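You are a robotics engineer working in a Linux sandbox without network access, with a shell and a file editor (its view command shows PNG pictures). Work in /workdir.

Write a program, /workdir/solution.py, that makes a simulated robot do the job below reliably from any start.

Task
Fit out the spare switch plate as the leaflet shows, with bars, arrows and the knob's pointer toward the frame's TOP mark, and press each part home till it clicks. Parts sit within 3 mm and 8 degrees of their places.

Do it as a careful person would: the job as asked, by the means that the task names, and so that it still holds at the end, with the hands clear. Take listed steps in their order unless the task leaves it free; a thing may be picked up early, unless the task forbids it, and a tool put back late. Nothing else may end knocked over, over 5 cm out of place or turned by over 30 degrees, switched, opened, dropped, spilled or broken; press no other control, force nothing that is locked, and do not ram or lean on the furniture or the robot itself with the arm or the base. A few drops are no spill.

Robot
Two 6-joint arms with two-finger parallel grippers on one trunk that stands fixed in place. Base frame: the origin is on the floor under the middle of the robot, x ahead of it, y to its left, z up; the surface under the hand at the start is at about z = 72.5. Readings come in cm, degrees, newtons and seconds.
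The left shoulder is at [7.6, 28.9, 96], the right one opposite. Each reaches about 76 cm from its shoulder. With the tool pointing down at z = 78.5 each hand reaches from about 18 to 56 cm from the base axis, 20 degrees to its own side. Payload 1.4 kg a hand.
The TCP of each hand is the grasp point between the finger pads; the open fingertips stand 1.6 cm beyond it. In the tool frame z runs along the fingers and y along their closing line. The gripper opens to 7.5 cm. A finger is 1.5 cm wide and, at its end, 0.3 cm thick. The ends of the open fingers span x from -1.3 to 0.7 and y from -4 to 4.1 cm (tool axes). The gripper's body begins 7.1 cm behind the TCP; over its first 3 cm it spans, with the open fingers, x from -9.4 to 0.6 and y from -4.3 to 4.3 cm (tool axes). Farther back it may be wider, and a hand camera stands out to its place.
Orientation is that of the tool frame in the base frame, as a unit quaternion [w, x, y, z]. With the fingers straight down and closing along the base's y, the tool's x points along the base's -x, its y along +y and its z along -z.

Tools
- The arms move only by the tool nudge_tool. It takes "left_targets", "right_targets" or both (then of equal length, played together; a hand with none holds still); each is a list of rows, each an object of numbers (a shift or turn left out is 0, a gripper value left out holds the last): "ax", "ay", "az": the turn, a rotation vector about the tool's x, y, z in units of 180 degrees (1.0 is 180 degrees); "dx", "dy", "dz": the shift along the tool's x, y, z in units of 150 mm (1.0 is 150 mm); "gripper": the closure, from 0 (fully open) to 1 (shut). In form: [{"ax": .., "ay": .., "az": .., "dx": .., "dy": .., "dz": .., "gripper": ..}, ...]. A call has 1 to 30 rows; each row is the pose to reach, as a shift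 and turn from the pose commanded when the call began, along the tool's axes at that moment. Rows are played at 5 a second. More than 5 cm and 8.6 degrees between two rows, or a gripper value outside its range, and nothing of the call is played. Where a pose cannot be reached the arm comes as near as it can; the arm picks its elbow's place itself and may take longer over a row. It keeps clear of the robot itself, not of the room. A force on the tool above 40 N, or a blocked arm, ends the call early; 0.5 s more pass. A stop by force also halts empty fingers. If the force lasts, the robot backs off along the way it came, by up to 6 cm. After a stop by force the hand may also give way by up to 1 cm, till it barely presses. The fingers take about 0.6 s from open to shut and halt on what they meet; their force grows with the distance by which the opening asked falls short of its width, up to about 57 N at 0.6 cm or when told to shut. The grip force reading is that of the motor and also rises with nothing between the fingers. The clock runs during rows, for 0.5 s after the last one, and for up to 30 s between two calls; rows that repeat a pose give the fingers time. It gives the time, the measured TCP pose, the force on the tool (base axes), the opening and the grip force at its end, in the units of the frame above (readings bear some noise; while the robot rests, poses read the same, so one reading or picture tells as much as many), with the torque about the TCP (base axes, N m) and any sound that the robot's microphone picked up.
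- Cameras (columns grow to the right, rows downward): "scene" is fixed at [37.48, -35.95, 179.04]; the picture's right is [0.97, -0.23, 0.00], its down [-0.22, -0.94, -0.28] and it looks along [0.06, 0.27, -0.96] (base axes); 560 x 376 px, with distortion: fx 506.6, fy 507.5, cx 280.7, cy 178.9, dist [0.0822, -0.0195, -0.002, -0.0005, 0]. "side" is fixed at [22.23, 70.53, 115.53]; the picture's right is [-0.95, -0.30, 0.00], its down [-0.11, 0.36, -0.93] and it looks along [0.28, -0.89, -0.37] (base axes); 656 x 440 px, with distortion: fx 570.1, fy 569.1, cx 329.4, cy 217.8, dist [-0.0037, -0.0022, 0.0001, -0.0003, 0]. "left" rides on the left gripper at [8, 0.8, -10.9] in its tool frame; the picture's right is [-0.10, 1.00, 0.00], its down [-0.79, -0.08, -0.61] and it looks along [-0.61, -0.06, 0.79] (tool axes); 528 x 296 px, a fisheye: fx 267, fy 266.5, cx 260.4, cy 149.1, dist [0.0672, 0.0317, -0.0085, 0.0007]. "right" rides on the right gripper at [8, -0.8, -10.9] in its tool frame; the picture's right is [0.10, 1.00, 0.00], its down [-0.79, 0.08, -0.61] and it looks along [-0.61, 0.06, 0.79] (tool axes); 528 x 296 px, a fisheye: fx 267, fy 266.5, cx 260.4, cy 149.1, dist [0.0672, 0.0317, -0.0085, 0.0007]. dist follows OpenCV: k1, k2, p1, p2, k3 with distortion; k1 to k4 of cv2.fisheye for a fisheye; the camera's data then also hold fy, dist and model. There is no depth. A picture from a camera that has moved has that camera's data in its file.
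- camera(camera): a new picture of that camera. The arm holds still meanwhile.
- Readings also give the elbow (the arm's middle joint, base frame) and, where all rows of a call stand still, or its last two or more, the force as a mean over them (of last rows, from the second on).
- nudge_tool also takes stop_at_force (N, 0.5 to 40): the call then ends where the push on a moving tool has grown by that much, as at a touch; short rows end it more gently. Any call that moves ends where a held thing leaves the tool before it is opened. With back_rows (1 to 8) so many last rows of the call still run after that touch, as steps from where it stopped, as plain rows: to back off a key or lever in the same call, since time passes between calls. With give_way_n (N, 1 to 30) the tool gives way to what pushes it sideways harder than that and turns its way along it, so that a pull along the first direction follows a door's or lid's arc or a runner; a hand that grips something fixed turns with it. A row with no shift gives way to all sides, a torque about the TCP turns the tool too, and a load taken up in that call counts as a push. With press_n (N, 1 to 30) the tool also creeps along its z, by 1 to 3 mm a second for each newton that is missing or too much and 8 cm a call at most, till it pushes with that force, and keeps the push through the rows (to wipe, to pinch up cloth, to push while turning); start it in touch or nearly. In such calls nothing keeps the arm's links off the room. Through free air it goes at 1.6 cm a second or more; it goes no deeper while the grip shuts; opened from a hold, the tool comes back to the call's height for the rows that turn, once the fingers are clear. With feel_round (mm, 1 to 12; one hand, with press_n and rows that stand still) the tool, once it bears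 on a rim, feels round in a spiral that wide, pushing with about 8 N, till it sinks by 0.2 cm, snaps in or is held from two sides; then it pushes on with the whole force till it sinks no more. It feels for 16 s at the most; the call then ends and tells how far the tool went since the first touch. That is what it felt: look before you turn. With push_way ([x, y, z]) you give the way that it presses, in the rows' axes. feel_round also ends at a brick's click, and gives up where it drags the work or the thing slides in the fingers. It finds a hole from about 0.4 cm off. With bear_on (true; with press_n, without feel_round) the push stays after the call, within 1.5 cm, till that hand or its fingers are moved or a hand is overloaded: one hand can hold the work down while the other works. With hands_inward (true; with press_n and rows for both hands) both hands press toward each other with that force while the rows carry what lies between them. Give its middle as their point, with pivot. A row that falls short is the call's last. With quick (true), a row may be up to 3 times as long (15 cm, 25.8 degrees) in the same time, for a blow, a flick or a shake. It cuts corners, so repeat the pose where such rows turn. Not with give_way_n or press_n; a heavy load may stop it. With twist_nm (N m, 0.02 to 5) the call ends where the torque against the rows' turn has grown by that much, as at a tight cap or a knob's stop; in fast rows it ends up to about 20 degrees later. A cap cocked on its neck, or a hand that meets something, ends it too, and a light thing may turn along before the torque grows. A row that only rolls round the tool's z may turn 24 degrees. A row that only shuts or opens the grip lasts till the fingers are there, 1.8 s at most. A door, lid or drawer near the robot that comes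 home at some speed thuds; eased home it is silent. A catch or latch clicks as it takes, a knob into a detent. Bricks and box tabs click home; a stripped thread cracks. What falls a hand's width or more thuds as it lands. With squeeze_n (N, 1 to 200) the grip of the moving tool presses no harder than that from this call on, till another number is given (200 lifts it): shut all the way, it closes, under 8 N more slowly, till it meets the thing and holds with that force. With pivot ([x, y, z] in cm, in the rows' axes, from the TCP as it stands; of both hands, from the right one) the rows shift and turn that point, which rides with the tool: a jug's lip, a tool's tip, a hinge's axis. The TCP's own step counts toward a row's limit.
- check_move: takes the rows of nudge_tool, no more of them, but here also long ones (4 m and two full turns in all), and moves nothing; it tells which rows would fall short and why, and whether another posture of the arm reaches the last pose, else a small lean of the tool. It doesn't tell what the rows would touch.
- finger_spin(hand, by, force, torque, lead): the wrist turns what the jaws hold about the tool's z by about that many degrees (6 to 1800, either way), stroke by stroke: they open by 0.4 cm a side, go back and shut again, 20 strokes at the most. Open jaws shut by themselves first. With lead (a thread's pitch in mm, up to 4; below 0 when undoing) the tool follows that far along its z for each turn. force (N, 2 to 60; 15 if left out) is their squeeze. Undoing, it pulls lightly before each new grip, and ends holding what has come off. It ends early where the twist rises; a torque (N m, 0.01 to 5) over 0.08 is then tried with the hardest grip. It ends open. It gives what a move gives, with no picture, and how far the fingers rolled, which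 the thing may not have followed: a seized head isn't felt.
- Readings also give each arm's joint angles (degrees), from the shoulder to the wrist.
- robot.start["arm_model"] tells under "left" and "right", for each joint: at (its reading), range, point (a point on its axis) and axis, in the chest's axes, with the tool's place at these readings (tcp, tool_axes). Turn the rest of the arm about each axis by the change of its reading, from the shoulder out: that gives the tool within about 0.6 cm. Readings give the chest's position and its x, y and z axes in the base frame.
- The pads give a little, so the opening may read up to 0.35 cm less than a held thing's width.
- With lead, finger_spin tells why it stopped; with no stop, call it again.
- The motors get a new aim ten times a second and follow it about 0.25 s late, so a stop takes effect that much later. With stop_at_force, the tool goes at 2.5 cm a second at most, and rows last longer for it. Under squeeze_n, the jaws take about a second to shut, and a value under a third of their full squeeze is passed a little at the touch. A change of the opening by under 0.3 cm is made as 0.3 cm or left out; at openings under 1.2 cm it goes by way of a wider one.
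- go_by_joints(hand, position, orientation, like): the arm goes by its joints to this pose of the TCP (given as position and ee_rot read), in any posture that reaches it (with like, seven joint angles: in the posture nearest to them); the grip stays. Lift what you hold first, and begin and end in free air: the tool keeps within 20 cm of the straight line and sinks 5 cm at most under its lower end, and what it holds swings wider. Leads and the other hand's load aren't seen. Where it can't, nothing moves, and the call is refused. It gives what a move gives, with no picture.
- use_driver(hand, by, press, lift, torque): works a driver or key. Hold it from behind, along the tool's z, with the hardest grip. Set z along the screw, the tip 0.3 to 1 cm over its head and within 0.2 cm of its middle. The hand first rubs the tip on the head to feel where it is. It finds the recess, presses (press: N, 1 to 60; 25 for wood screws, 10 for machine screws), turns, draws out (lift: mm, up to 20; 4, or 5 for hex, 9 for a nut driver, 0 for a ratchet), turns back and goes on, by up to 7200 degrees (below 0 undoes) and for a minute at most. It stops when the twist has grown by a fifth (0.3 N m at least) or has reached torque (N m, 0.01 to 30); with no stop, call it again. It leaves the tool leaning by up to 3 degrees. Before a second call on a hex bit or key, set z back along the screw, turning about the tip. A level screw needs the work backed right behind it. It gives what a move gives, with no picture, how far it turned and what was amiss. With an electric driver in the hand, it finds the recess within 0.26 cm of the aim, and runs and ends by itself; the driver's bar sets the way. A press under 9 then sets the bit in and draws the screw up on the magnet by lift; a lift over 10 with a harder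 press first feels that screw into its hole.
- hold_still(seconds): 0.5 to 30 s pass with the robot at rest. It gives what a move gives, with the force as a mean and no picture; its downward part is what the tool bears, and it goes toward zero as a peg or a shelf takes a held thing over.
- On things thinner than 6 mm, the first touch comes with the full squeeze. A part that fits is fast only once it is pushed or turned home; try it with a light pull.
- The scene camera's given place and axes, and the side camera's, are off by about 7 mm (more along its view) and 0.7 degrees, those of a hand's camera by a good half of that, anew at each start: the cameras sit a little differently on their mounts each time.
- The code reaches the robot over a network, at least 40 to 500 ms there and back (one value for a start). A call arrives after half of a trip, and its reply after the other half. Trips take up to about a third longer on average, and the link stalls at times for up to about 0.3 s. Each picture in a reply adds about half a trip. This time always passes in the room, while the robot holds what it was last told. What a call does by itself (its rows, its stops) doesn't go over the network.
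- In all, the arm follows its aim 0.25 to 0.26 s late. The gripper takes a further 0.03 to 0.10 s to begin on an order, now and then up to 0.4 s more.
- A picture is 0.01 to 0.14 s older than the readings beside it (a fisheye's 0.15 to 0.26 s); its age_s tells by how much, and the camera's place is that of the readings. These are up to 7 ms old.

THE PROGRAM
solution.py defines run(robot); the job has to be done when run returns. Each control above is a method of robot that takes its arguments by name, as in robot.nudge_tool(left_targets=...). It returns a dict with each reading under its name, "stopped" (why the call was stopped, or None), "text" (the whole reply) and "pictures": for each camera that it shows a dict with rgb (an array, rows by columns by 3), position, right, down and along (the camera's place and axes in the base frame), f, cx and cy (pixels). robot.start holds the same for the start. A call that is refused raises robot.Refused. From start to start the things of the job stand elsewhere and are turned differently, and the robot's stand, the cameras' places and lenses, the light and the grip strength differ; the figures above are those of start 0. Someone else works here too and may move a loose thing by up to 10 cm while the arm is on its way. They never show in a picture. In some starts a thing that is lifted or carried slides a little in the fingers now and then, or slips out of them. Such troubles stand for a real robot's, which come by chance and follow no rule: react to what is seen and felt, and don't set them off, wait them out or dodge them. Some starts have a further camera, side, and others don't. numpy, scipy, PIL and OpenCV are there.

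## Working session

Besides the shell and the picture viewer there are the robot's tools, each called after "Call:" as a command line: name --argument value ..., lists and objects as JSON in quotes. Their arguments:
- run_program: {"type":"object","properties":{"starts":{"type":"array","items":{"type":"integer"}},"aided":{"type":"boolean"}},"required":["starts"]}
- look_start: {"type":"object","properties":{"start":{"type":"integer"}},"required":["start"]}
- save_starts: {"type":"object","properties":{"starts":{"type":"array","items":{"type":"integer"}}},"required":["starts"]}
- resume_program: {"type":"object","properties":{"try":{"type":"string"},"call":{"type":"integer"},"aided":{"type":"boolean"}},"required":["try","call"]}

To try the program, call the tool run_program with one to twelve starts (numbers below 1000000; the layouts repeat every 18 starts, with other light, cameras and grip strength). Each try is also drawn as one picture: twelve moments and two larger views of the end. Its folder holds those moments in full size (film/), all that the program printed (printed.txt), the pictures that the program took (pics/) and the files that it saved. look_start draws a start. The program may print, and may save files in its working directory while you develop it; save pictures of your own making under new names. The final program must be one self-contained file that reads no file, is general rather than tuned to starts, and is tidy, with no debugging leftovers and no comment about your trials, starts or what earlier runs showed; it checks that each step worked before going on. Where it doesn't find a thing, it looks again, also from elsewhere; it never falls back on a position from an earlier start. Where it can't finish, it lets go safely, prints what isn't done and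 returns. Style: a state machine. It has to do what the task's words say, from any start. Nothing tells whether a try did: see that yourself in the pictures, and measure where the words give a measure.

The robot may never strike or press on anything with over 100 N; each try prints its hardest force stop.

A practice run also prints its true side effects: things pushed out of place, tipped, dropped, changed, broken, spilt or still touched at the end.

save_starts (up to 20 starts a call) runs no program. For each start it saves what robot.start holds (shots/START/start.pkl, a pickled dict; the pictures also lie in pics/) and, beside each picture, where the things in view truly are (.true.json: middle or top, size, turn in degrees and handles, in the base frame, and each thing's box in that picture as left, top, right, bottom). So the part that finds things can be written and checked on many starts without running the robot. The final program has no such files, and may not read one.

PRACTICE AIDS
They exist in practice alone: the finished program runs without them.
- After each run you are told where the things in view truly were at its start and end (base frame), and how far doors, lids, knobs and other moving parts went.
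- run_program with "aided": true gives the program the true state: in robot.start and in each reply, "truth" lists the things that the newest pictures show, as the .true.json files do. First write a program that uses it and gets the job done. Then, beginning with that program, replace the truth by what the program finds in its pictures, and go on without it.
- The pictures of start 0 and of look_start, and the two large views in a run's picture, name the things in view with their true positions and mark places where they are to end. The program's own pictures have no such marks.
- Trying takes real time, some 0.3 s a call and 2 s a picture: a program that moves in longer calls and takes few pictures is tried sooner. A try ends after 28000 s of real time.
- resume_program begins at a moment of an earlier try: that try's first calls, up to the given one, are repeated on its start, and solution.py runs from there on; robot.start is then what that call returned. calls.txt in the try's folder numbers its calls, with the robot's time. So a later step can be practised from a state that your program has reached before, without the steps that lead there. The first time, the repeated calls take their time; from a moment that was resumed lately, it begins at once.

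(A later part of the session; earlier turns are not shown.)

Call:
run_program --starts '[64,65,66,67,68,70,71,72,77,78,164,111]'

```text
start 64: the program ran to its end; ended at 1773 s after 1005 calls; force stops 0; side effects: none; picture: runs/044_start64/film.png
truly, at the start (base frame, cm): socket module middle [27.8, -25.1, 74.1], turned 147.0 degrees; fan regulator middle [30.8, 16.2, 74.5], turned 23.0 degrees; blank module middle [48.6, -20.9, 73.5], turned -74.0 degrees; blue switch module middle [44.4, -32.2, 73.5], turned -35.0 degrees; blue barred rocker middle [54.3, -39.1, 74.6], turned -118.0 degrees; yellow switch module middle [62.3, -8.7, 73.5], turned -41.0 degrees; yellow barred rocker middle [59.2, -29.9, 74.6], turned -118.0 degrees; red switch module middle [51.4, -13.2, 73.5], turned 159.0 degrees; red barred rocker middle [56.8, -34.5, 74.6], turned -118.0 degrees; regulator knob middle [34.2, 6.5, 73.2], turned 91.0 degrees; socket guard middle [38.0, -20.6, 73.6], turned 133.0 degrees; plate cover middle [59.1, 8.4, 75.7], turned -96.0 degrees; rocker board middle [56.8, -34.5, 73.5], turned -118.0 degrees; cover rest middle [59.1, 8.4, 73.9], turned -96.0 degrees
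truly, at the end (base frame, cm): socket module middle [48.0, 9.5, 75.7], turned -90.0 degrees; fan regulator middle [48.0, 2.8, 76.2], turned -90.0 degrees; blank module middle [48.0, -5.1, 75.7], turned -90.0 degrees; blue switch module middle [48.0, 6.1, 75.9], turned -90.0 degrees; blue barred rocker middle [48.0, 6.1, 77.7], turned -90.0 degrees; yellow switch module middle [48.0, -0.6, 75.9], turned -90.0 degrees; yellow barred rocker middle [48.0, -0.6, 77.7], turned -90.0 degrees; red switch module middle [48.0, -2.8, 75.9], turned -91.0 degrees; red barred rocker middle [48.0, -2.8, 77.7], turned -91.0 degrees; regulator knob middle [48.0, 2.8, 78.1], turned -93.0 degrees; socket guard middle [48.0, 9.5, 77.7], turned -89.0 degrees; plate cover middle [48.0, 2.8, 76.9], turned -91.0 degrees
The switch plate is fitted out.

start 65: the program ran to its end; ended at 1839 s after 992 calls; force stops 1, the hardest at 40 N; side effects: none; picture: runs/044_start65/film.png
truly, at the start (base frame, cm): socket module middle [46.8, -18.1, 74.1], turned -155.0 degrees; fan regulator middle [51.6, 26.1, 74.5], turned 147.0 degrees; blank module middle [41.9, -30.1, 73.5], turned 66.0 degrees; blue switch module middle [67.2, -11.3, 73.5], turned -21.0 degrees; blue barred rocker middle [66.3, -32.9, 74.6], turned -100.0 degrees; yellow switch module middle [54.9, -24.2, 73.5], turned 44.0 degrees; yellow barred rocker middle [68.1, -22.7, 74.6], turned -100.0 degrees; red switch module middle [31.1, -23.4, 73.5], turned -74.0 degrees; red barred rocker middle [67.2, -27.8, 74.6], turned -100.0 degrees; regulator knob middle [33.1, 19.4, 73.2], turned -11.0 degrees; socket guard middle [36.8, -4.3, 73.6], turned 14.0 degrees; plate cover middle [61.6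, 6.8, 75.7], turned -100.0 degrees; cover rest middle [61.6, 6.8, 73.9], turned -100.0 degrees; rocker board middle [67.2, -27.8, 73.5], turned -100.0 degrees
truly, at the end (base frame, cm): socket module middle [48.0, 14.5, 75.7], turned -89.0 degrees; fan regulator middle [48.0, 7.8, 76.2], turned -90.0 degrees; blank module middle [48.0, -0.1, 75.7], turned -90.0 degrees; blue switch module middle [48.0, 11.2, 75.9], turned -90.0 degrees; blue barred rocker middle [48.0, 11.2, 77.7], turned -89.0 degrees; yellow switch module middle [48.0, 4.4, 75.9], turned -90.0 degrees; yellow barred rocker middle [48.0, 4.4, 77.7], turned -90.0 degrees; red switch module middle [48.0, 2.2, 75.9], turned 90.0 degrees; red barred rocker middle [48.0, 2.2, 77.7], turned -90.0 degrees; regulator knob middle [48.0, 7.8, 78.1], turned -86.0 degrees; socket guard middle [48.0, 14.5, 77.7], turned -88.0 degrees; plate cover middle [48.0, 7.8, 76.9], turned -90.0 degrees
The switch plate is fitted out.

start 66: the program ran to its end; ended at 1976 s after 1021 calls; force stops 0; side effects: none; picture: runs/044_start66/film.png
truly, at the start (base frame, cm): socket module middle [61.3, -37.0, 74.1], turned 53.0 degrees; fan regulator middle [34.5, 5.2, 74.5], turned 138.0 degrees; blank module middle [64.1, -12.7, 73.5], turned 119.0 degrees; blue switch module middle [30.5, -13.1, 73.5], turned -89.0 degrees; blue barred rocker middle [52.1, -35.8, 74.6], turned -84.0 degrees; yellow switch module middle [69.5, -31.5, 73.5], turned 42.0 degrees; yellow barred rocker middle [51.0, -25.5, 74.6], turned -84.0 degrees; red switch module middle [42.3, -14.8, 73.5], turned 53.0 degrees; red barred rocker middle [51.6, -30.6, 74.6], turned -84.0 degrees; regulator knob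 middle [45.6, 35.8, 73.2], turned 12.0 degrees; socket guard middle [60.9, -5.4, 73.6], turned 36.0 degrees; plate cover middle [63.0, 11.6, 75.7], turned -95.0 degrees; cream towel middle [61.4, -58.7, 74.3], its own corners [[50.8, -63.3, 73.0], [60.0, -66.4, 73.0], [73.3, -70.0, 72.9], [52.8, -59.1, 78.2]], 32% lying open; rocker board middle [51.6, -30.6, 73.5], turned -84.0 degrees
truly, at the end (base frame, cm): socket module middle [48.0, 14.5, 75.7], turned -89.0 degrees; fan regulator middle [48.0, 7.8, 76.2], turned -90.0 degrees; blank module middle [48.0, -0.1, 75.7], turned -90.0 degrees; blue switch module middle [48.0, 11.2, 75.9], turned 90.0 degrees; blue barred rocker middle [48.0, 11.2, 77.7], turned -90.0 degrees; yellow switch module middle [48.0, 4.4, 75.9], turned -89.0 degrees; yellow barred rocker middle [48.0, 4.4, 77.7], turned -90.0 degrees; red switch module middle [48.0, 2.2, 75.9], turned -90.0 degrees; red barred rocker middle [48.0, 2.2, 77.7], turned -91.0 degrees; regulator knob middle [48.0, 7.8, 78.1], turned -89.0 degrees; socket guard middle [48.0, 14.6, 77.7], turned -88.0 degrees; plate cover middle [48.0, 7.8, 76.9], turned -90.0 degrees
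The switch plate is fitted out.

start 67: the program ran to its end; ended at 1920 s after 991 calls; force stops 1, the hardest at 40 N; side effects: none; picture: runs/044_start67/film.png
truly, at the start (base frame, cm): socket module middle [32.2, -9.2, 74.1], turned -7.0 degrees; fan regulator middle [54.8, 46.2, 74.5], turned 12.0 degrees; blank module middle [30.5, 4.2, 73.5], turned 74.0 degrees; blue switch module middle [55.0, 11.7, 73.5], turned -51.0 degrees; blue barred rocker middle [67.6, -13.6, 74.6], turned -78.0 degrees; yellow switch module middle [37.7, 19.6, 73.5], turned 30.0 degrees; yellow barred rocker middle [65.4, -3.4, 74.6], turned -78.0 degrees; red switch module middle [69.3, 6.2, 73.5], turned -164.0 degrees; red barred rocker middle [66.5, -8.5, 74.6], turned -78.0 degrees; regulator knob middle [29.9, 28.8, 73.2], turned 128.0 degrees; socket guard middle [44.2, 10.3, 73.6], turned 38.0 degrees; plate cover middle [60.0, 28.5, 75.7], turned -90.0 degrees; cover rest middle [60.0, 28.5, 73.9], turned -90.0 degrees; rocker board middle [66.5, -8.5, 73.5], turned -78.0 degrees
truly, at the end (base frame, cm): socket module middle [48.0, 34.5, 75.7], turned -90.0 degrees; fan regulator middle [48.0, 27.8, 76.2], turned -90.0 degrees; blank module middle [48.0, 19.9, 75.7], turned 90.0 degrees; blue switch module middle [48.0, 31.2, 75.9], turned -90.0 degrees; blue barred rocker middle [48.0, 31.2, 77.7], turned -90.0 degrees; yellow switch module middle [48.0, 24.4, 75.9], turned -89.0 degrees; yellow barred rocker middle [48.0, 24.4, 77.7], turned -89.0 degrees; red switch module middle [48.0, 22.2, 75.9], turned -90.0 degrees; red barred rocker middle [48.0, 22.2, 77.7], turned -90.0 degrees; regulator knob middle [48.0, 27.8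, 78.1], turned -90.0 degrees; socket guard middle [48.0, 34.5, 77.7], turned -88.0 degrees; plate cover middle [48.0, 27.8, 76.9], turned -90.0 degrees
socket: stopped in row 5 (left hand): the held thing left the tool; the commanded pose is now the measured one
The switch plate is fitted out.

start 68: the program ran to its end; ended at 1761 s after 1008 calls; force stops 0; side effects: none; picture: runs/044_start68/film.png
truly, at the start (base frame, cm): socket module middle [52.5, -20.8, 74.1], turned 5.0 degrees; fan regulator middle [40.5, 21.1, 74.5], turned -167.0 degrees; blank module middle [34.7, -35.6, 73.5], turned -152.0 degrees; blue switch module middle [50.9, -29.2, 73.5], turned 119.0 degrees; blue barred rocker middle [64.0, -31.6, 74.6], turned -77.0 degrees; yellow switch module middle [60.9, -11.3, 73.5], turned 99.0 degrees; yellow barred rocker middle [61.7, -21.4, 74.6], turned -77.0 degrees; red switch module middle [34.6, -4.7, 73.5], turned 121.0 degrees; red barred rocker middle [62.8, -26.5, 74.6], turned -77.0 degrees; regulator knob middle [37.3, 29.8, 73.2], turned -40.0 degrees; socket guard middle [50.3, -8.1, 73.6], turned 65.0 degrees; plate cover middle [60.5, 9.8, 75.7], turned -107.0 degrees; cover rest middle [60.5, 9.8, 73.9], turned -107.0 degrees
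truly, at the end (base frame, cm): socket module middle [48.0, 14.5, 75.7], turned -90.0 degrees; fan regulator middle [48.0, 7.8, 76.2], turned -90.0 degrees; blank module middle [48.0, -0.1, 75.7], turned -90.0 degrees; blue switch module middle [48.0, 11.2, 75.9], turned -89.0 degrees; blue barred rocker middle [48.0, 11.2, 77.7], turned -90.0 degrees; yellow switch module middle [48.0, 4.4, 75.9], turned -90.0 degrees; yellow barred rocker middle [48.0, 4.4, 77.7], turned -91.0 degrees; red switch module middle [48.0, 2.2, 75.9], turned -90.0 degrees; red barred rocker middle [48.0, 2.2, 77.7], turned -90.0 degrees; regulator knob middle [48.0, 7.8, 78.1], turned -87.0 degrees; socket guard middle [48.0, 14.5, 77.7], turned -88.0 degrees; plate cover middle [48.0, 7.8, 76.9], turned -90.0 degrees
The switch plate is fitted out.

start 70: the program ran to its end; ended at 1697 s after 1069 calls; force stops 0; side effects: none; picture: runs/044_start70/film.png
truly, at the start (base frame, cm): socket module middle [52.3, -33.9, 74.1], turned 98.0 degrees; fan regulator middle [37.8, 0.0, 74.5], turned -28.0 degrees; blank module middle [44.0, -21.9, 73.5], turned -75.0 degrees; blue switch module middle [36.3, -13.9, 73.5], turned 32.0 degrees; blue barred rocker middle [62.8, -36.4, 74.6], turned -90.0 degrees; yellow switch module middle [59.5, -18.9, 73.5], turned -160.0 degrees; yellow barred rocker middle [62.8, -26.0, 74.6], turned -90.0 degrees; red switch module middle [73.5, -32.9, 73.5], turned 1.0 degrees; red barred rocker middle [62.8, -31.2, 74.6], turned -90.0 degrees; regulator knob middle [43.0, 20.3, 73.2], turned 150.0 degrees; socket guard middle [52.0, -16.3, 73.6], turned -54.0 degrees; plate cover middle [61.3, 4.8, 75.7], turned -92.0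 degrees; cover rest middle [61.3, 4.8, 73.9], turned -92.0 degrees
truly, at the end (base frame, cm): socket module middle [48.0, 9.5, 75.7], turned -90.0 degrees; fan regulator middle [48.0, 2.8, 76.2], turned -90.0 degrees; blank module middle [48.0, -5.1, 75.7], turned -90.0 degrees; blue switch module middle [48.0, 6.2, 75.9], turned 90.0 degrees; blue barred rocker middle [48.0, 6.2, 77.7], turned -89.0 degrees; yellow switch module middle [48.0, -0.6, 75.9], turned -89.0 degrees; yellow barred rocker middle [48.0, -0.6, 77.7], turned -89.0 degrees; red switch module middle [48.0, -2.8, 75.9], turned 89.0 degrees; red barred rocker middle [48.0, -2.8, 77.7], turned -90.0 degrees; regulator knob middle [48.0, 2.8, 78.1], turned -93.0 degrees; socket guard middle [48.0, 9.5, 77.7], turned -87.0 degrees; plate cover middle [48.0, 2.8, 76.9], turned -90.0 degrees
The switch plate is fitted out.

start 71: the program ran to its end; ended at 1684 s after 983 calls; force stops 0; side effects: none; picture: runs/044_start71/film.png
truly, at the start (base frame, cm): socket module middle [51.2, -15.3, 74.1], turned 165.0 degrees; fan regulator middle [34.5, 13.5, 74.5], turned 164.0 degrees; blank module middle [29.1, -19.0, 73.5], turned 8.0 degrees; blue switch module middle [43.5, -15.7, 73.5], turned -79.0 degrees; blue barred rocker middle [52.5, -36.6, 74.6], turned -58.0 degrees; yellow switch module middle [38.6, 2.7, 73.5], turned -48.0 degrees; yellow barred rocker middle [47.0, -27.8, 74.6], turned -58.0 degrees; red switch module middle [58.7, -9.6, 73.5], turned 33.0 degrees; red barred rocker middle [49.8, -32.2, 74.6], turned -58.0 degrees; regulator knob middle [38.7, 33.3, 73.2], turned -122.0 degrees; socket guard middle [26.9, -1.8, 73.6], turned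 -25.0 degrees; plate cover middle [61.0, 15.7, 75.7], turned -79.0 degrees; cover rest middle [61.0, 15.7, 73.9], turned -79.0 degrees; rocker board middle [49.8, -32.2, 73.5], turned -58.0 degrees
truly, at the end (base frame, cm): socket module middle [48.0, 14.5, 75.7], turned -90.0 degrees; fan regulator middle [48.0, 7.8, 76.2], turned -90.0 degrees; blank module middle [48.0, -0.1, 75.7], turned 90.0 degrees; blue switch module middle [48.0, 11.1, 75.9], turned -90.0 degrees; blue barred rocker middle [48.0, 11.1, 77.7], turned -89.0 degrees; yellow switch module middle [48.0, 4.4, 75.9], turned -90.0 degrees; yellow barred rocker middle [48.0, 4.4, 77.7], turned -89.0 degrees; red switch module middle [48.0, 2.2, 75.9], turned 89.0 degrees; red barred rocker middle [48.0, 2.2, 77.7], turned -91.0 degrees; regulator knob middle [48.0, 7.8, 78.1], turned -93.0 degrees; socket guard middle [48.0, 14.5, 77.7], turned -89.0 degrees; plate cover middle [48.0, 7.8, 76.9], turned -90.0 degrees; rocker board middle [49.7, -32.2, 73.5], turned -59.0 degrees
The switch plate is fitted out.

start 72: the program ran to its end; ended at 1808 s after 1001 calls; force stops 0; side effects: none; picture: runs/044_start72/film.png
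truly, at the start (base frame, cm): socket module middle [68.8, -11.0, 74.1], turned -146.0 degrees; fan regulator middle [50.2, 25.2, 74.5], turned 58.0 degrees; blank module middle [50.5, -18.2, 73.5], turned 106.0 degrees; blue switch module middle [31.9, -9.7, 73.5], turned 118.0 degrees; blue barred rocker middle [61.3, -34.3, 74.6], turned -75.0 degrees; yellow switch module middle [59.7, -16.2, 73.5], turned -145.0 degrees; yellow barred rocker middle [58.5, -24.3, 74.6], turned -75.0 degrees; red switch module middle [37.6, -25.4, 73.5], turned -12.0 degrees; red barred rocker middle [59.9, -29.3, 74.6], turned -75.0 degrees; regulator knob middle [39.6, -0.6, 73.2], turned -130.0 degrees; socket guard middle [47.3, -36.2, 73.6], turned -168.0 degrees; plate cover middle [63.3, 7.1, 75.7], turned -81.0 degrees; cover rest middle [63.3, 7.1, 73.9], turned -81.0 degrees; cream towel middle [61.4, -58.7, 74.3], its own corners [[50.8, -63.3, 73.0], [59.9, -66.4, 73.0], [73.3, -70.0, 72.9], [52.8, -59.1, 78.2]], 32% lying open
truly, at the end (base frame, cm): socket module middle [48.0, 14.5, 75.7], turned -91.0 degrees; fan regulator middle [48.0, 7.8, 76.2], turned -90.0 degrees; blank module middle [48.0, -0.1, 75.7], turned -90.0 degrees; blue switch module middle [48.0, 11.2, 75.9], turned 90.0 degrees; blue barred rocker middle [48.0, 11.2, 77.7], turned -89.0 degrees; yellow switch module middle [48.0, 4.4, 75.9], turned -89.0 degrees; yellow barred rocker middle [48.0, 4.4, 77.7], turned -89.0 degrees; red switch module middle [48.0, 2.2, 75.9], turned -90.0 degrees; red barred rocker middle [48.0, 2.2, 77.7], turned -90.0 degrees; regulator knob middle [48.0, 7.8, 78.1], turned -85.0 degrees; socket guard middle [48.0, 14.5, 77.7], turned -88.0 degrees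; plate cover middle [48.0, 7.8, 76.9], turned -90.0 degrees
The switch plate is fitted out.

start 77: the program ran to its end; ended at 1649 s after 984 calls; force stops 0; side effects: none; picture: runs/044_start77/film.png
truly, at the start (base frame, cm): socket module middle [36.1, 12.3, 74.1], turned 35.0 degrees; fan regulator middle [41.2, 22.1, 74.5], turned -151.0 degrees; blank module middle [42.6, -15.4, 73.5], turned 121.0 degrees; blue switch module middle [58.1, -33.5, 73.5], turned -90.0 degrees; blue barred rocker middle [56.4, -22.4, 74.6], turned -118.0 degrees; yellow switch module middle [32.3, -9.0, 73.5], turned 47.0 degrees; yellow barred rocker middle [61.2, -13.2, 74.6], turned -118.0 degrees; red switch module middle [39.1, -0.5, 73.5], turned -97.0 degrees; red barred rocker middle [58.8, -17.8, 74.6], turned -118.0 degrees; regulator knob middle [34.2, 21.5, 73.2], turned 173.0 degrees; socket guard middle [45.1, -36.2, 73.6], turned 11.0 degrees; plate cover middle [59.6, 6.1, 75.7], turned -94.0 degrees; cover rest middle [59.6, 6.1, 73.9], turned -94.0 degrees; rocker board middle [58.8, -17.8, 73.5], turned -118.0 degrees
truly, at the end (base frame, cm): socket module middle [48.0, 14.5, 75.7], turned -90.0 degrees; fan regulator middle [48.0, 7.8, 76.2], turned -90.0 degrees; blank module middle [48.0, -0.1, 75.7], turned -90.0 degrees; blue switch module middle [48.0, 11.2, 75.9], turned 91.0 degrees; blue barred rocker middle [48.0, 11.2, 77.7], turned -88.0 degrees; yellow switch module middle [48.0, 4.4, 75.9], turned -90.0 degrees; yellow barred rocker middle [48.0, 4.4, 77.7], turned -89.0 degrees; red switch module middle [48.0, 2.2, 75.9], turned 89.0 degrees; red barred rocker middle [48.0, 2.2, 77.7], turned -91.0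 degrees; regulator knob middle [48.0, 7.8, 78.1], turned -98.0 degrees; socket guard middle [48.0, 14.5, 77.7], turned -90.0 degrees; plate cover middle [48.0, 7.8, 76.9], turned -90.0 degrees
The switch plate is fitted out.

start 78: the program ran to its end; ended at 1751 s after 984 calls; force stops 0; side effects: none; picture: runs/044_start78/film.png
truly, at the start (base frame, cm): socket module middle [38.4, -22.3, 74.1], turned -98.0 degrees; fan regulator middle [37.8, 14.0, 74.5], turned -71.0 degrees; blank module middle [33.9, -5.5, 73.5], turned -60.0 degrees; blue switch module middle [60.2, -13.3, 73.5], turned -9.0 degrees; blue barred rocker middle [60.1, -30.5, 74.6], turned -83.0 degrees; yellow switch module middle [42.3, -35.7, 73.5], turned 172.0 degrees; yellow barred rocker middle [58.8, -20.2, 74.6], turned -83.0 degrees; red switch module middle [49.1, -18.6, 73.5], turned -46.0 degrees; red barred rocker middle [59.4, -25.3, 74.6], turned -83.0 degrees; regulator knob middle [55.8, 29.5, 73.2], turned 101.0 degrees; socket guard middle [48.1, -10.1, 73.6], turned -51.0 degrees; plate cover middle [63.9, 11.3, 75.7], turned -105.0 degrees; rocker board middle [59.4, -25.3, 73.5], turned -83.0 degrees; cover rest middle [63.9, 11.3, 73.9], turned -105.0 degrees
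truly, at the end (base frame, cm): socket module middle [48.0, 14.5, 75.7], turned -90.0 degrees; fan regulator middle [48.0, 7.8, 76.2], turned -90.0 degrees; blank module middle [48.0, -0.1, 75.7], turned -90.0 degrees; blue switch module middle [48.0, 11.2, 75.9], turned -90.0 degrees; blue barred rocker middle [48.0, 11.2, 77.7], turned -90.0 degrees; yellow switch module middle [48.0, 4.4, 75.9], turned -90.0 degrees; yellow barred rocker middle [48.0, 4.4, 77.7], turned -89.0 degrees; red switch module middle [48.0, 2.2, 75.9], turned -90.0 degrees; red barred rocker middle [48.0, 2.2, 77.7], turned -90.0 degrees; regulator knob middle [48.0, 7.8, 78.1], turned -92.0 degrees; socket guard middle [48.0, 14.6, 77.7], turned -89.0 degrees; plate cover middle [48.0, 7.8, 76.9], turned -90.0 degrees
The switch plate is fitted out.

start 164: the program ran to its end; ended at 2264 s after 1228 calls; force stops 1, the hardest at 40 N; side effects: none; picture: runs/044_start164/film.png
truly, at the start (base frame, cm): socket module middle [50.1, -19.2, 74.1], turned 60.0 degrees; fan regulator middle [41.4, 19.8, 74.5], turned 29.0 degrees; blank module middle [73.0, 8.1, 73.5], turned -178.0 degrees; blue switch module middle [43.3, 4.3, 73.5], turned -85.0 degrees; blue barred rocker middle [70.2, -13.6, 74.6], turned -65.0 degrees; yellow switch module middle [74.5, 20.1, 73.5], turned 49.0 degrees; yellow barred rocker middle [65.9, -4.1, 74.6], turned -65.0 degrees; red switch module middle [58.9, 3.6, 73.5], turned -57.0 degrees; red barred rocker middle [68.1, -8.8, 74.6], turned -65.0 degrees; regulator knob middle [33.9, 20.8, 73.2], turned -62.0 degrees; socket guard middle [45.9, 10.9, 73.6], turned -60.0 degrees; plate cover middle [64.3, 24.4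, 75.7], turned -86.0 degrees; rocker board middle [68.1, -8.8, 73.5], turned -65.0 degrees; cover rest middle [64.3, 24.4, 73.9], turned -86.0 degrees
truly, at the end (base frame, cm): socket module middle [53.0, 29.5, 75.7], turned -90.0 degrees; fan regulator middle [53.0, 22.8, 76.2], turned -90.0 degrees; blank module middle [53.0, 14.9, 75.7], turned 90.0 degrees; blue switch module middle [53.0, 26.2, 75.9], turned -89.0 degrees; blue barred rocker middle [53.0, 26.2, 77.7], turned -89.0 degrees; yellow switch module middle [53.0, 19.4, 75.9], turned 90.0 degrees; yellow barred rocker middle [53.0, 19.4, 77.7], turned -89.0 degrees; red switch module middle [53.0, 17.2, 75.9], turned -90.0 degrees; red barred rocker middle [53.0, 17.2, 77.7], turned -90.0 degrees; regulator knob middle [53.0, 22.8, 78.1], turned -85.0 degrees; socket guard middle [53.0, 29.6, 77.7], turned -89.0 degrees; plate cover middle [53.0, 22.8, 76.9], turned -90.0 degrees
yellow switch: no hand can reach it
yellow switch: no hand can reach it
red rocker: the fingers did not shut on it as they should
The switch plate is fitted out.

start 111: the program ran to its end; ended at 2078 s after 1139 calls; force stops 1, the hardest at 40 N; side effects: none; picture: runs/044_start111/film.png
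truly, at the start (base frame, cm): socket module middle [53.8, -17.2, 74.1], turned -89.0 degrees; fan regulator middle [43.0, -2.2, 74.5], turned -136.0 degrees; blank module middle [57.8, -25.5, 73.5], turned 16.0 degrees; blue switch module middle [34.0, -18.8, 73.5], turned -40.0 degrees; blue barred rocker middle [64.9, -34.6, 74.6], turned -96.0 degrees; yellow switch module middle [50.0, -27.7, 73.5], turned -50.0 degrees; yellow barred rocker middle [66.0, -24.3, 74.6], turned -96.0 degrees; red switch module middle [36.4, -41.2, 73.5], turned 45.0 degrees; red barred rocker middle [65.4, -29.4, 74.6], turned -96.0 degrees; regulator knob middle [48.1, 26.9, 73.2], turned -166.0 degrees; socket guard middle [60.5, -10.7, 73.6], turned -150.0 degrees; plate cover middle [64.1, 6.7, 75.7], turned -85.0 degrees; cover rest middle [64.1, 6.7, 73.9], turned -85.0 degrees
truly, at the end (base frame, cm): socket module middle [53.0, 9.5, 75.7], turned -90.0 degrees; fan regulator middle [53.0, 2.8, 76.2], turned -90.0 degrees; blank module middle [53.0, -5.1, 75.7], turned -90.0 degrees; blue switch module middle [53.0, 6.2, 75.9], turned -89.0 degrees; blue barred rocker middle [53.0, 6.2, 77.7], turned -90.0 degrees; yellow switch module middle [53.0, -0.6, 75.9], turned -89.0 degrees; yellow barred rocker middle [53.0, -0.6, 77.7], turned -88.0 degrees; red switch module middle [53.0, -2.8, 75.9], turned -90.0 degrees; red barred rocker middle [53.0, -2.8, 77.7], turned -90.0 degrees; regulator knob middle [53.0, 2.8, 78.1], turned -90.0 degrees; socket guard middle [53.0, 9.5, 77.7], turned -89.0 degrees; plate cover middle [53.0, 2.8, 76.9], turned -90.0 degrees
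red rocker: stopped in row 1 (right hand): the force on the tool passed its limit at 40 N (the readings are from after the stop); the commanded pose is now the measured one
red rocker: no hand can take it
red rocker: no hand can take it
red rocker: no hand can take it
red rocker: no hand can take it
red rocker: the fingers did not shut on it as they should
The switch plate is fitted out.
```

```bash
cd /workdir && ls runs | tail -14 && ls runs/044_start77 && cat runs/044_start77/printed.txt && cp -r src /tmp/src_ctx14 && cp solution.py /tmp/solution_044.py && cmp solution.py runs/044_start77/solution.py
```

```text
042_start93
043_start53
044_start111
044_start164
044_start64
044_start65
044_start66
044_start67
044_start68
044_start70
044_start71
044_start72
044_start77
044_start78
calls.txt
film
film.png
pics
printed.txt
solution.py
The switch plate is fitted out.
```

```bash
cd /workdir && cat src/p7*.py
```

```text
# ---------------------------------------------------------------- the job

class Job:
    """The state machine. Each state is a method that gives the next one."""
    PATIENCE = 30
    SIGHTINGS = ((-80, 50), (-20, 60), (30, 70), (-40, 35))

    def __init__(self, robot):
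        self.bench = Bench(robot)
        self.rig, self.things = self.bench.rig, self.bench.things
        self.name = self.arm = self.plan = self.way = None
        self.counts, self.shunned, self.silent = collections.Counter(), [], []
        self.troubles = Trouble, robot.Refused, np.linalg.LinAlgError, ValueError, LookupError, cv2.error

    def run(self, state):
        """Goes from state to state, till the job is done or one state has come up too often for a part."""
        while state:
            self.counts[state.__name__] += 1
            try:
                state = state() if self.counts[state.__name__] <= self.PATIENCE else self.finish()
            except self.troubles as trouble:
                print(f'{self.name or "setting up"}: {trouble}')
                state = self.recover

    def find_all(self, parking):
        """Parks the arms, and searches the scene camera's picture for whatever is not known."""
        for arm in self.bench.arms.values():
            self.bench.park(arm, parking)
        view = self.bench.scene_view()
        self.bench.recheck(view)
        locate(view, self.things, WORK_AREA, self.name is not None, self.bench.refuted)
        return view

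    def lies_on_table(self):
        return SHAPES[self.name].bottom(self.things[self.name]) < TABLE + 0.4

    def approach(self, tool):
        """Hovers over a pose at the part and looks again. Gives that pose as corrected, or None if the part has been moved."""
        before = self.things[self.name]
        self.bench.travel(self.arm, self.rig.joints(self.arm.hand, shift(z=4.5) @ tool), 7.5)
        self.arm.settle(self.arm.aimed, np.inf)
        if self.bench.observe(self.arm, self.name, False) and np.less(apart(before, self.things[self.name]), (1.0, 8)).all():
            return self.things[self.name] @ inv(before) @ tool
        return None

    def let_go(self, play):
        """Opens the fingers by so much, and lifts them off the part."""
        arm, name, T, width = self.bench.held
        arm.relax()
        self.things[name], self.bench.held = arm.tool @ T, None
        arm.grip(max(width + play, 1.3))
        arm.line(shift(z=4.5) @ arm.aimed, step=1.2)

    def set_out(self, may_seat):
        """Takes the held part to above its seat, or else to above a place on the table."""
        arm, _, T, width = self.bench.held
        bonus = 2 + 3 * max(self.counts['set_down'] - 2, 0) if may_seat else -np.inf
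        self.way = self.plan.destination(arm.hand, inv(T), width, bonus)
        if not len(self.way):
            raise Trouble('it can be put down nowhere')
        self.bench.travel(arm, self.rig.joints(arm.hand, shift(z=2.0) @ self.way[0] @ inv(T)))

    def hover(self, T):
        """Steers the held part to a pose above its seat. Tells whether both were seen there."""
        self.bench.watch(self.arm)
        self.arm.settle(T @ inv(self.bench.held.T))
        return self.bench.watch(self.arm)

    def offset(self):
        """Where the held part is seen to be, from its seat."""
        self.bench.watch(self.arm)
        LOG.append(('seen', off_seat(self.name, self.things, self.arm.tool @ self.bench.held.T) * [1, 1, 1, 57.3, 57.3, 57.3], self.arm.reply[self.arm.hand + '_contact_force']))
        return off_seat(self.name, self.things, self.arm.tool @ self.bench.held.T)[:3]

    def misplaced(self):
        """Whether the part, as last seen, is beside its seat or askew in it."""
        off = off_seat(self.name, self.things, self.things[self.name])
        tilt, yaw, height = np.degrees(np.hypot(*off[3:5])), np.degrees(abs(off[5])), max(off[2], 0)
        highest = 0.47 if self.name == 'cover' else FITS[self.name].caught + 0.3
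        return np.hypot(*off[:2]) > 0.3 + 0.1 * height or tilt > 7 + 5 * height or yaw > 6 or height > highest

    # the states

    def calibrate(self):
        """Finds the things, and learns the errors of both arms from the frame."""
        bench = self.bench
        for arm in bench.arms.values():
            bench.measure_mount(arm)
        view = self.find_all(1 - self.counts['calibrate'] % 2)
        if 'frame' not in self.things:
            raise Trouble('the frame is not to be seen')
        bench.level_scene(view)
        for hand, arm in bench.arms.items():
            side = np.sign(SHOULDERS[hand][1])
            if sum(bench.sight_frame(arm, side * heading, steepness) for heading, steepness in self.SIGHTINGS) < 2:
                del self.things['frame']
                raise Trouble(f'the {hand} camera does not find the frame')
        return self.choose

    def choose(self):
        """Takes the leaflet's next part."""
        self.name = next((name for name in LEAFLET if name not in self.bench.seated), None)
        self.counts, self.shunned, self.bench.refuted = collections.Counter(), [], []
        return self.survey if self.name else self.finish

    def survey(self):
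        """Looks over the table, and searches for whatever is no longer where it was."""
        self.bench.recheck(self.bench.scene_view())
        if set(THINGS) - set(self.things):
            self.find_all(0)
        if self.name not in self.things:
            self.find_all(1)
        return self.look if self.name in self.things else self.sweep

    def sweep(self):
        """Searches the table with the hand cameras, and last the part's seat if it has been there."""
        bench = self.bench
        for spot in np.array([(x, y, TABLE) for k, y in enumerate(range(-45, 46, 18)) for x in (31, 49, 68)[::(-1) ** k]]):
            arm, q = bench.viewpoint(spot, bench.arms.values(), 27.0)
            bench.travel(arm, q, 7.5)
            bench.search(arm, self.name, spot)
            if self.name in self.things:
                return self.look
        bench.refuted = []
        if not self.counts['insert']:
            raise Trouble('it is not to be found')
        self.things[self.name] = seat_of(self.name, self.things)
        return self.check

    def look(self):
        """Measures the part from close by."""
        steepness = (75, 60, 45)[self.counts['survey'] % 3]
        arm, q = self.bench.viewpoint(self.bench.middle(self.name), self.bench.arms.values(), steepness=steepness)
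        self.bench.travel(arm, q, 7.5)
        if self.bench.observe(arm, self.name, True):
            return self.grasp
        return self.sweep if self.counts['survey'] % 3 == 0 else self.survey

    def grasp(self):
        """Takes the part in the grip that leads best to its seat."""
        bench, name = self.bench, self.name
        self.plan = Plan(self.rig, name, self.things, self.shunned)
        pick = self.plan.first_grip(self.things[name])
        if (pick is None or self.counts['misses'] > 2) and name != 'cover' and self.lies_on_table():
            return self.fetch
        if pick is None:
            raise Trouble('no hand can take it')
        arm = self.arm = bench.arms[pick.hand]
        LOG.append(('pick', pick.hand, pick.width, self.rig.joints(pick.hand, pick.tool), xf(pick.grip, (0, 0, TIP)), pick.grip[:3, 2]))
        self.shunned.append((pick.hand, pick.tool))
        self.counts['misses'] += 1
        tool = self.approach(pick.tool)
        if tool is None:
            return self.look if name in self.things else self.survey
        arm.grip(pick.width + Plan.PLAY + 0.3)
        arm.settle(tool, 0.2 if name in CAPS else 0.35)
        if kind(name) in ('cover', 'rocker'):
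            bench.align_with(arm, name)
            if apart(tool, arm.tool)[0] > 0.2:
                arm.settle(tool, 0.2)
        miss = (inv(arm.tool) @ tool)[:3, 3]
        if np.linalg.norm(miss) > 0.6:
            raise Trouble('the fingers do not get round it')
        arm.grip(pick.width - 0.8 if pick.width > 2 else 0)
        LOG.append(('gripped', miss, arm.opening))
        if not -0.45 < arm.opening - pick.width < 0.3:
            arm.grip(max(arm.opening, pick.width) + Plan.PLAY)
            raise Trouble('the fingers did not shut on it as they should')
        arm.grip(0)
        del self.things[name]
        for each in bench.arms.values():
            each.clicks = 0
        bench.held = Held(arm, name, pose(p=miss * (1, 0, 1)) @ inv(pick.grip), arm.opening)
        arm.line(shift(z=4.5) @ arm.aimed, step=1.0)
        self.shunned.pop()
        self.counts['misses'] = self.counts['with this grip'] = 0
        return self.carry

    def fetch(self):
        """Draws a part that cannot be taken where it lies to a better place."""
        drag, self.counts['misses'] = self.plan.drag(self.things[self.name]), 0
        if drag is None:
            raise Trouble('no hand can reach it')
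        hand, tool, way, force = drag
        arm = self.arm = self.bench.arms[hand]
        LOG.append(('drag', hand, self.rig.joints(hand, tool), way, force))
        tool = self.approach(tool)
        if tool is not None:
            arm.grip(0)
            arm.settle(shift(z=1.2) @ tool)
            arm.line(shift(z=-0.8) @ tool, step=0.5)
            postures = paced(hand, arm.straight(tool, pose(p=way) @ tool), 0.7, 3)
            aims = [pushing(hand, q, TIP * UP, -force * UP) for q in postures]
            arm.play(np.vstack([np.linspace(arm.aim, aims[0], 6), aims]), lag=np.inf)
            LOG.append(('dragged', (arm.tool - tool)[:3, 3], arm.reply[hand + '_contact_force']))
            self.things[self.name] = shift(*(arm.tool - tool)[:2, 3]) @ self.things[self.name]
            arm.line(shift(z=4.5) @ arm.tool, step=1.0)
        return self.look if self.name in self.things else self.survey

    def carry(self):
        """Sees how the part sits in the fingers, and takes it to its seat or to where it is to be gripped anew."""
        self.counts['with this grip'] += 1
        self.set_out(self.bench.measure_held() is not None and self.counts['with this grip'] <= 5)
        if (self.bench.measure_held() or 0) > 0.4:
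            return self.carry
        return self.set_down if len(self.way) == 1 else self.gauge if self.name in CAPS else self.insert

    def set_down(self):
        """Puts the part down."""
        tool, shape = self.way[0] @ inv(self.bench.held.T), SHAPES[self.name]
        self.arm.line(shift(z=0.8) @ tool, step=1.0)
        self.arm.line(shift(z=-0.6) @ tool, step=0.4)
        self.let_go(Plan.PLAY)
        self.things[self.name] = at_rest(shape, self.things[self.name], self.things)
        self.shunned += [(self.arm.hand, tool)] * (not self.lies_on_table())
        return self.look

    def gauge(self):
        """Rests a small part on the rim of its seat, to feel how far from the camera it sits in the fingers."""
        bench, arm, level = self.bench, self.arm, pose(self.way[-1, :3, :3], self.way[0, :3, 3])
        if not self.hover(level):
            return self.carry
        arm.line(shift(z=-2.5) @ level @ inv(bench.held.T), step=0.4)
        error = self.offset()[2] - FITS[self.name].rim
        sight = bench.held.T[:3, 3] - self.rig.errors(arm.hand)[2][:3, 3]
        bench.held = bench.held._replace(T=pose(p=-sight * np.clip(error, -0.5, 0.5) / (arm.tool[2, :3] @ sight)) @ bench.held.T)
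        arm.line(level @ inv(bench.held.T), self.way[0] @ inv(bench.held.T), step=1.0)
        return self.insert

    def insert(self):
        """Steers the part over its seat, and slides it in."""
        bench, arm = self.bench, self.arm
        if not self.hover(self.way[0]):
            return self.carry
        LOG.append(('hover', between(self.way[0], arm.tool @ bench.held.T) * [1, 1, 1, 57.3, 57.3, 57.3]))
        seat = seat_of(self.name, self.things)
        forces = way_in(self.name, np.sign((inv(seat) @ self.way[0])[1, 3]))[1] @ seat[:3, :3].T
        tools = [arm.overdone(T @ inv(bench.held.T), T[:3, 3], force) for T, force in zip(self.way[1:], forces[1:])]
        arm.line(tools[0], step=0.35)
        LOG.append(('on', off_seat(self.name, self.things, arm.tool @ bench.held.T) * [1, 1, 1, 57.3, 57.3, 57.3], arm.reply[arm.hand + '_contact_force']))
        arm.line(*tools[1:], step=0.35 if len(tools) < 5 else 0.7, lag=4.0)
        x, y, z = self.offset()
        if z < FITS[self.name].caught and np.hypot(x, y) < (1.6 if self.name == 'cover' else 0.7):
            self.let_go(0.6)
            self.counts['presses'] = 0
            return self.check if arm.clicks else self.press
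        self.shunned.append((arm.hand, self.way[-1] @ inv(bench.held.T)))
        self.plan = Plan(self.rig, self.name, self.things, self.shunned)
        arm.line(shift(z=2.5) @ arm.tool, step=0.8)
        return self.carry

    def press(self):
        """Presses the part home with the fingertips; the long cover at one place after another."""
        bench, name, fit = self.bench, self.name, FITS[self.name]
        self.counts['presses'] += 1
        along = (6, 0, -6)[self.counts['presses'] % 3] * (name == 'cover')
        arm, tool, touch = bench.fingertips(name, (along, 0, fit.face), fit.opening, fit.skew)
        self.arm = arm
        LOG.append(('tips', arm.hand, self.rig.joints(arm.hand, tool)))
        bench.travel(arm, self.rig.joints(arm.hand, shift(z=4.0) @ tool), max(fit.opening, 4.5))
        if not (bench.inspect(arm, name) or self.counts['check']) or self.misplaced():
            return self.check
        arm.grip(fit.opening)
        arm.line(shift(z=-0.3) @ tool, step=0.8)
        arm.press(touch)
        arm.line(shift(z=4.0) @ tool, step=1.2)
        return self.check

    def nudge(self):
        """Pushes a cover that lies on the modules from its lower side, till it bears on them and drops."""
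        bench, seat = self.bench, seat_of('cover', self.things)
        lie = inv(seat) @ self.things['cover']
        lean = lie[:2, 3] + (7.5, 2.5) * lie[:2, 2]
        axis = np.abs(lean).argmax()
        outward = np.sign(lean[axis]) * np.eye(3)[axis]
        edge, gap = outward * SHAPES['cover'].high - 0.8 * UP, 2.0 + abs(lie[axis, 3])
        arm, tool, _ = bench.fingertips('cover', edge + gap * outward, 0, 90)
        self.arm, self.counts['presses'], inward = arm, 0, -seat[:3, :3] @ outward
        LOG.append(('nudge', arm.hand, lean, outward, self.rig.joints(arm.hand, tool)))
        bench.travel(arm, self.rig.joints(arm.hand, shift(z=4.0) @ tool), 0)
        arm.settle(tool, 0.5)
        arm.line(arm.overdone(pose(p=(gap - 0.5) * inward) @ tool, xf(seat, edge), 3 * inward), step=0.35, lag=4.0)
        LOG.append(('nudged', (inv(seat) @ arm.tool - inv(seat) @ tool)[:3, 3], gap, arm.reply[arm.hand + '_contact_force']))
        arm.line(tool, shift(z=4.0) @ tool, step=1.0)
        self.things['cover'] = pose(p=abs(lie[axis, 3]) * inward) @ self.things['cover']
        return self.check

    def check(self):
        """Sees whether the part has clicked and sits in its place."""
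        bench, name = self.bench, self.name
        self.arm.grip(7.5)
        seen = bench.inspect(self.arm, name)
        for steepness in (80, 50):
            if not seen or self.misplaced():
                self.arm, q = bench.viewpoint(bench.middle(name), bench.arms.values(), 17.0, steepness=steepness)
                bench.travel(self.arm, q, 7.5)
                seen |= bench.inspect(self.arm, name)
        if not seen:
            del self.things[name]
            return self.survey
        off, presses = off_seat(name, self.things, self.things[name]), self.counts['presses']
        slidable = name == 'cover' and np.hypot(*off[:2]) < 2.5 and self.counts['nudge'] < 6 * self.counts['insert']
        if self.misplaced():
            return self.nudge if slidable else self.grasp
        clicked = any(arm.clicks for arm in bench.arms.values())
        if off[2] < 0.25 + 0.05 * presses * clicked and (clicked or presses > 5):
            self.things[name] = seat_of(name, self.things)
            bench.seated.append(name)
            self.silent += [name] * (not clicked)
            return self.choose
        perched = off[2] > 0.3 and not clicked and presses > 0
        return self.nudge if perched and slidable else self.grasp if perched and presses % 3 == 0 else self.press

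    def recover(self):
        """Gets clear after a step that failed."""
        bench = self.bench
        if bench.held:
            bench.held.arm.grip(0)
            if bench.held.arm.opening < 0.2:
                bench.held = None
        for arm in bench.arms.values():
            if arm.tool[2, 3] < TABLE + 9:
                arm.line(shift(z=4.0) @ arm.aimed, step=1.0)
        if bench.held or not self.name:
            return self.carry if bench.held else self.calibrate
        at_seat = self.name in self.things and not self.misplaced()
        return self.check if at_seat else self.survey

    def finish(self):
        """Puts down whatever is held, takes the hands clear, and tells what is not done."""
        with contextlib.suppress(*self.troubles):
            if self.bench.held:
                self.set_out(False)
                self.set_down()
        for arm in self.bench.arms.values():
            with contextlib.suppress(*self.troubles):
                arm.grip(7.5)
                self.bench.park(arm)
        left = [name for name in LEAFLET if name not in self.bench.seated]
        if self.silent:
            print('In place, but not heard to click: ' + ', '.join(self.silent))
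        if left:
            print('Not fitted: ' + ', '.join(left))
        if not left + self.silent:
            print('The switch plate is fitted out.')


def run(robot):
    job = Job(robot)
    job.run(job.calibrate)
```

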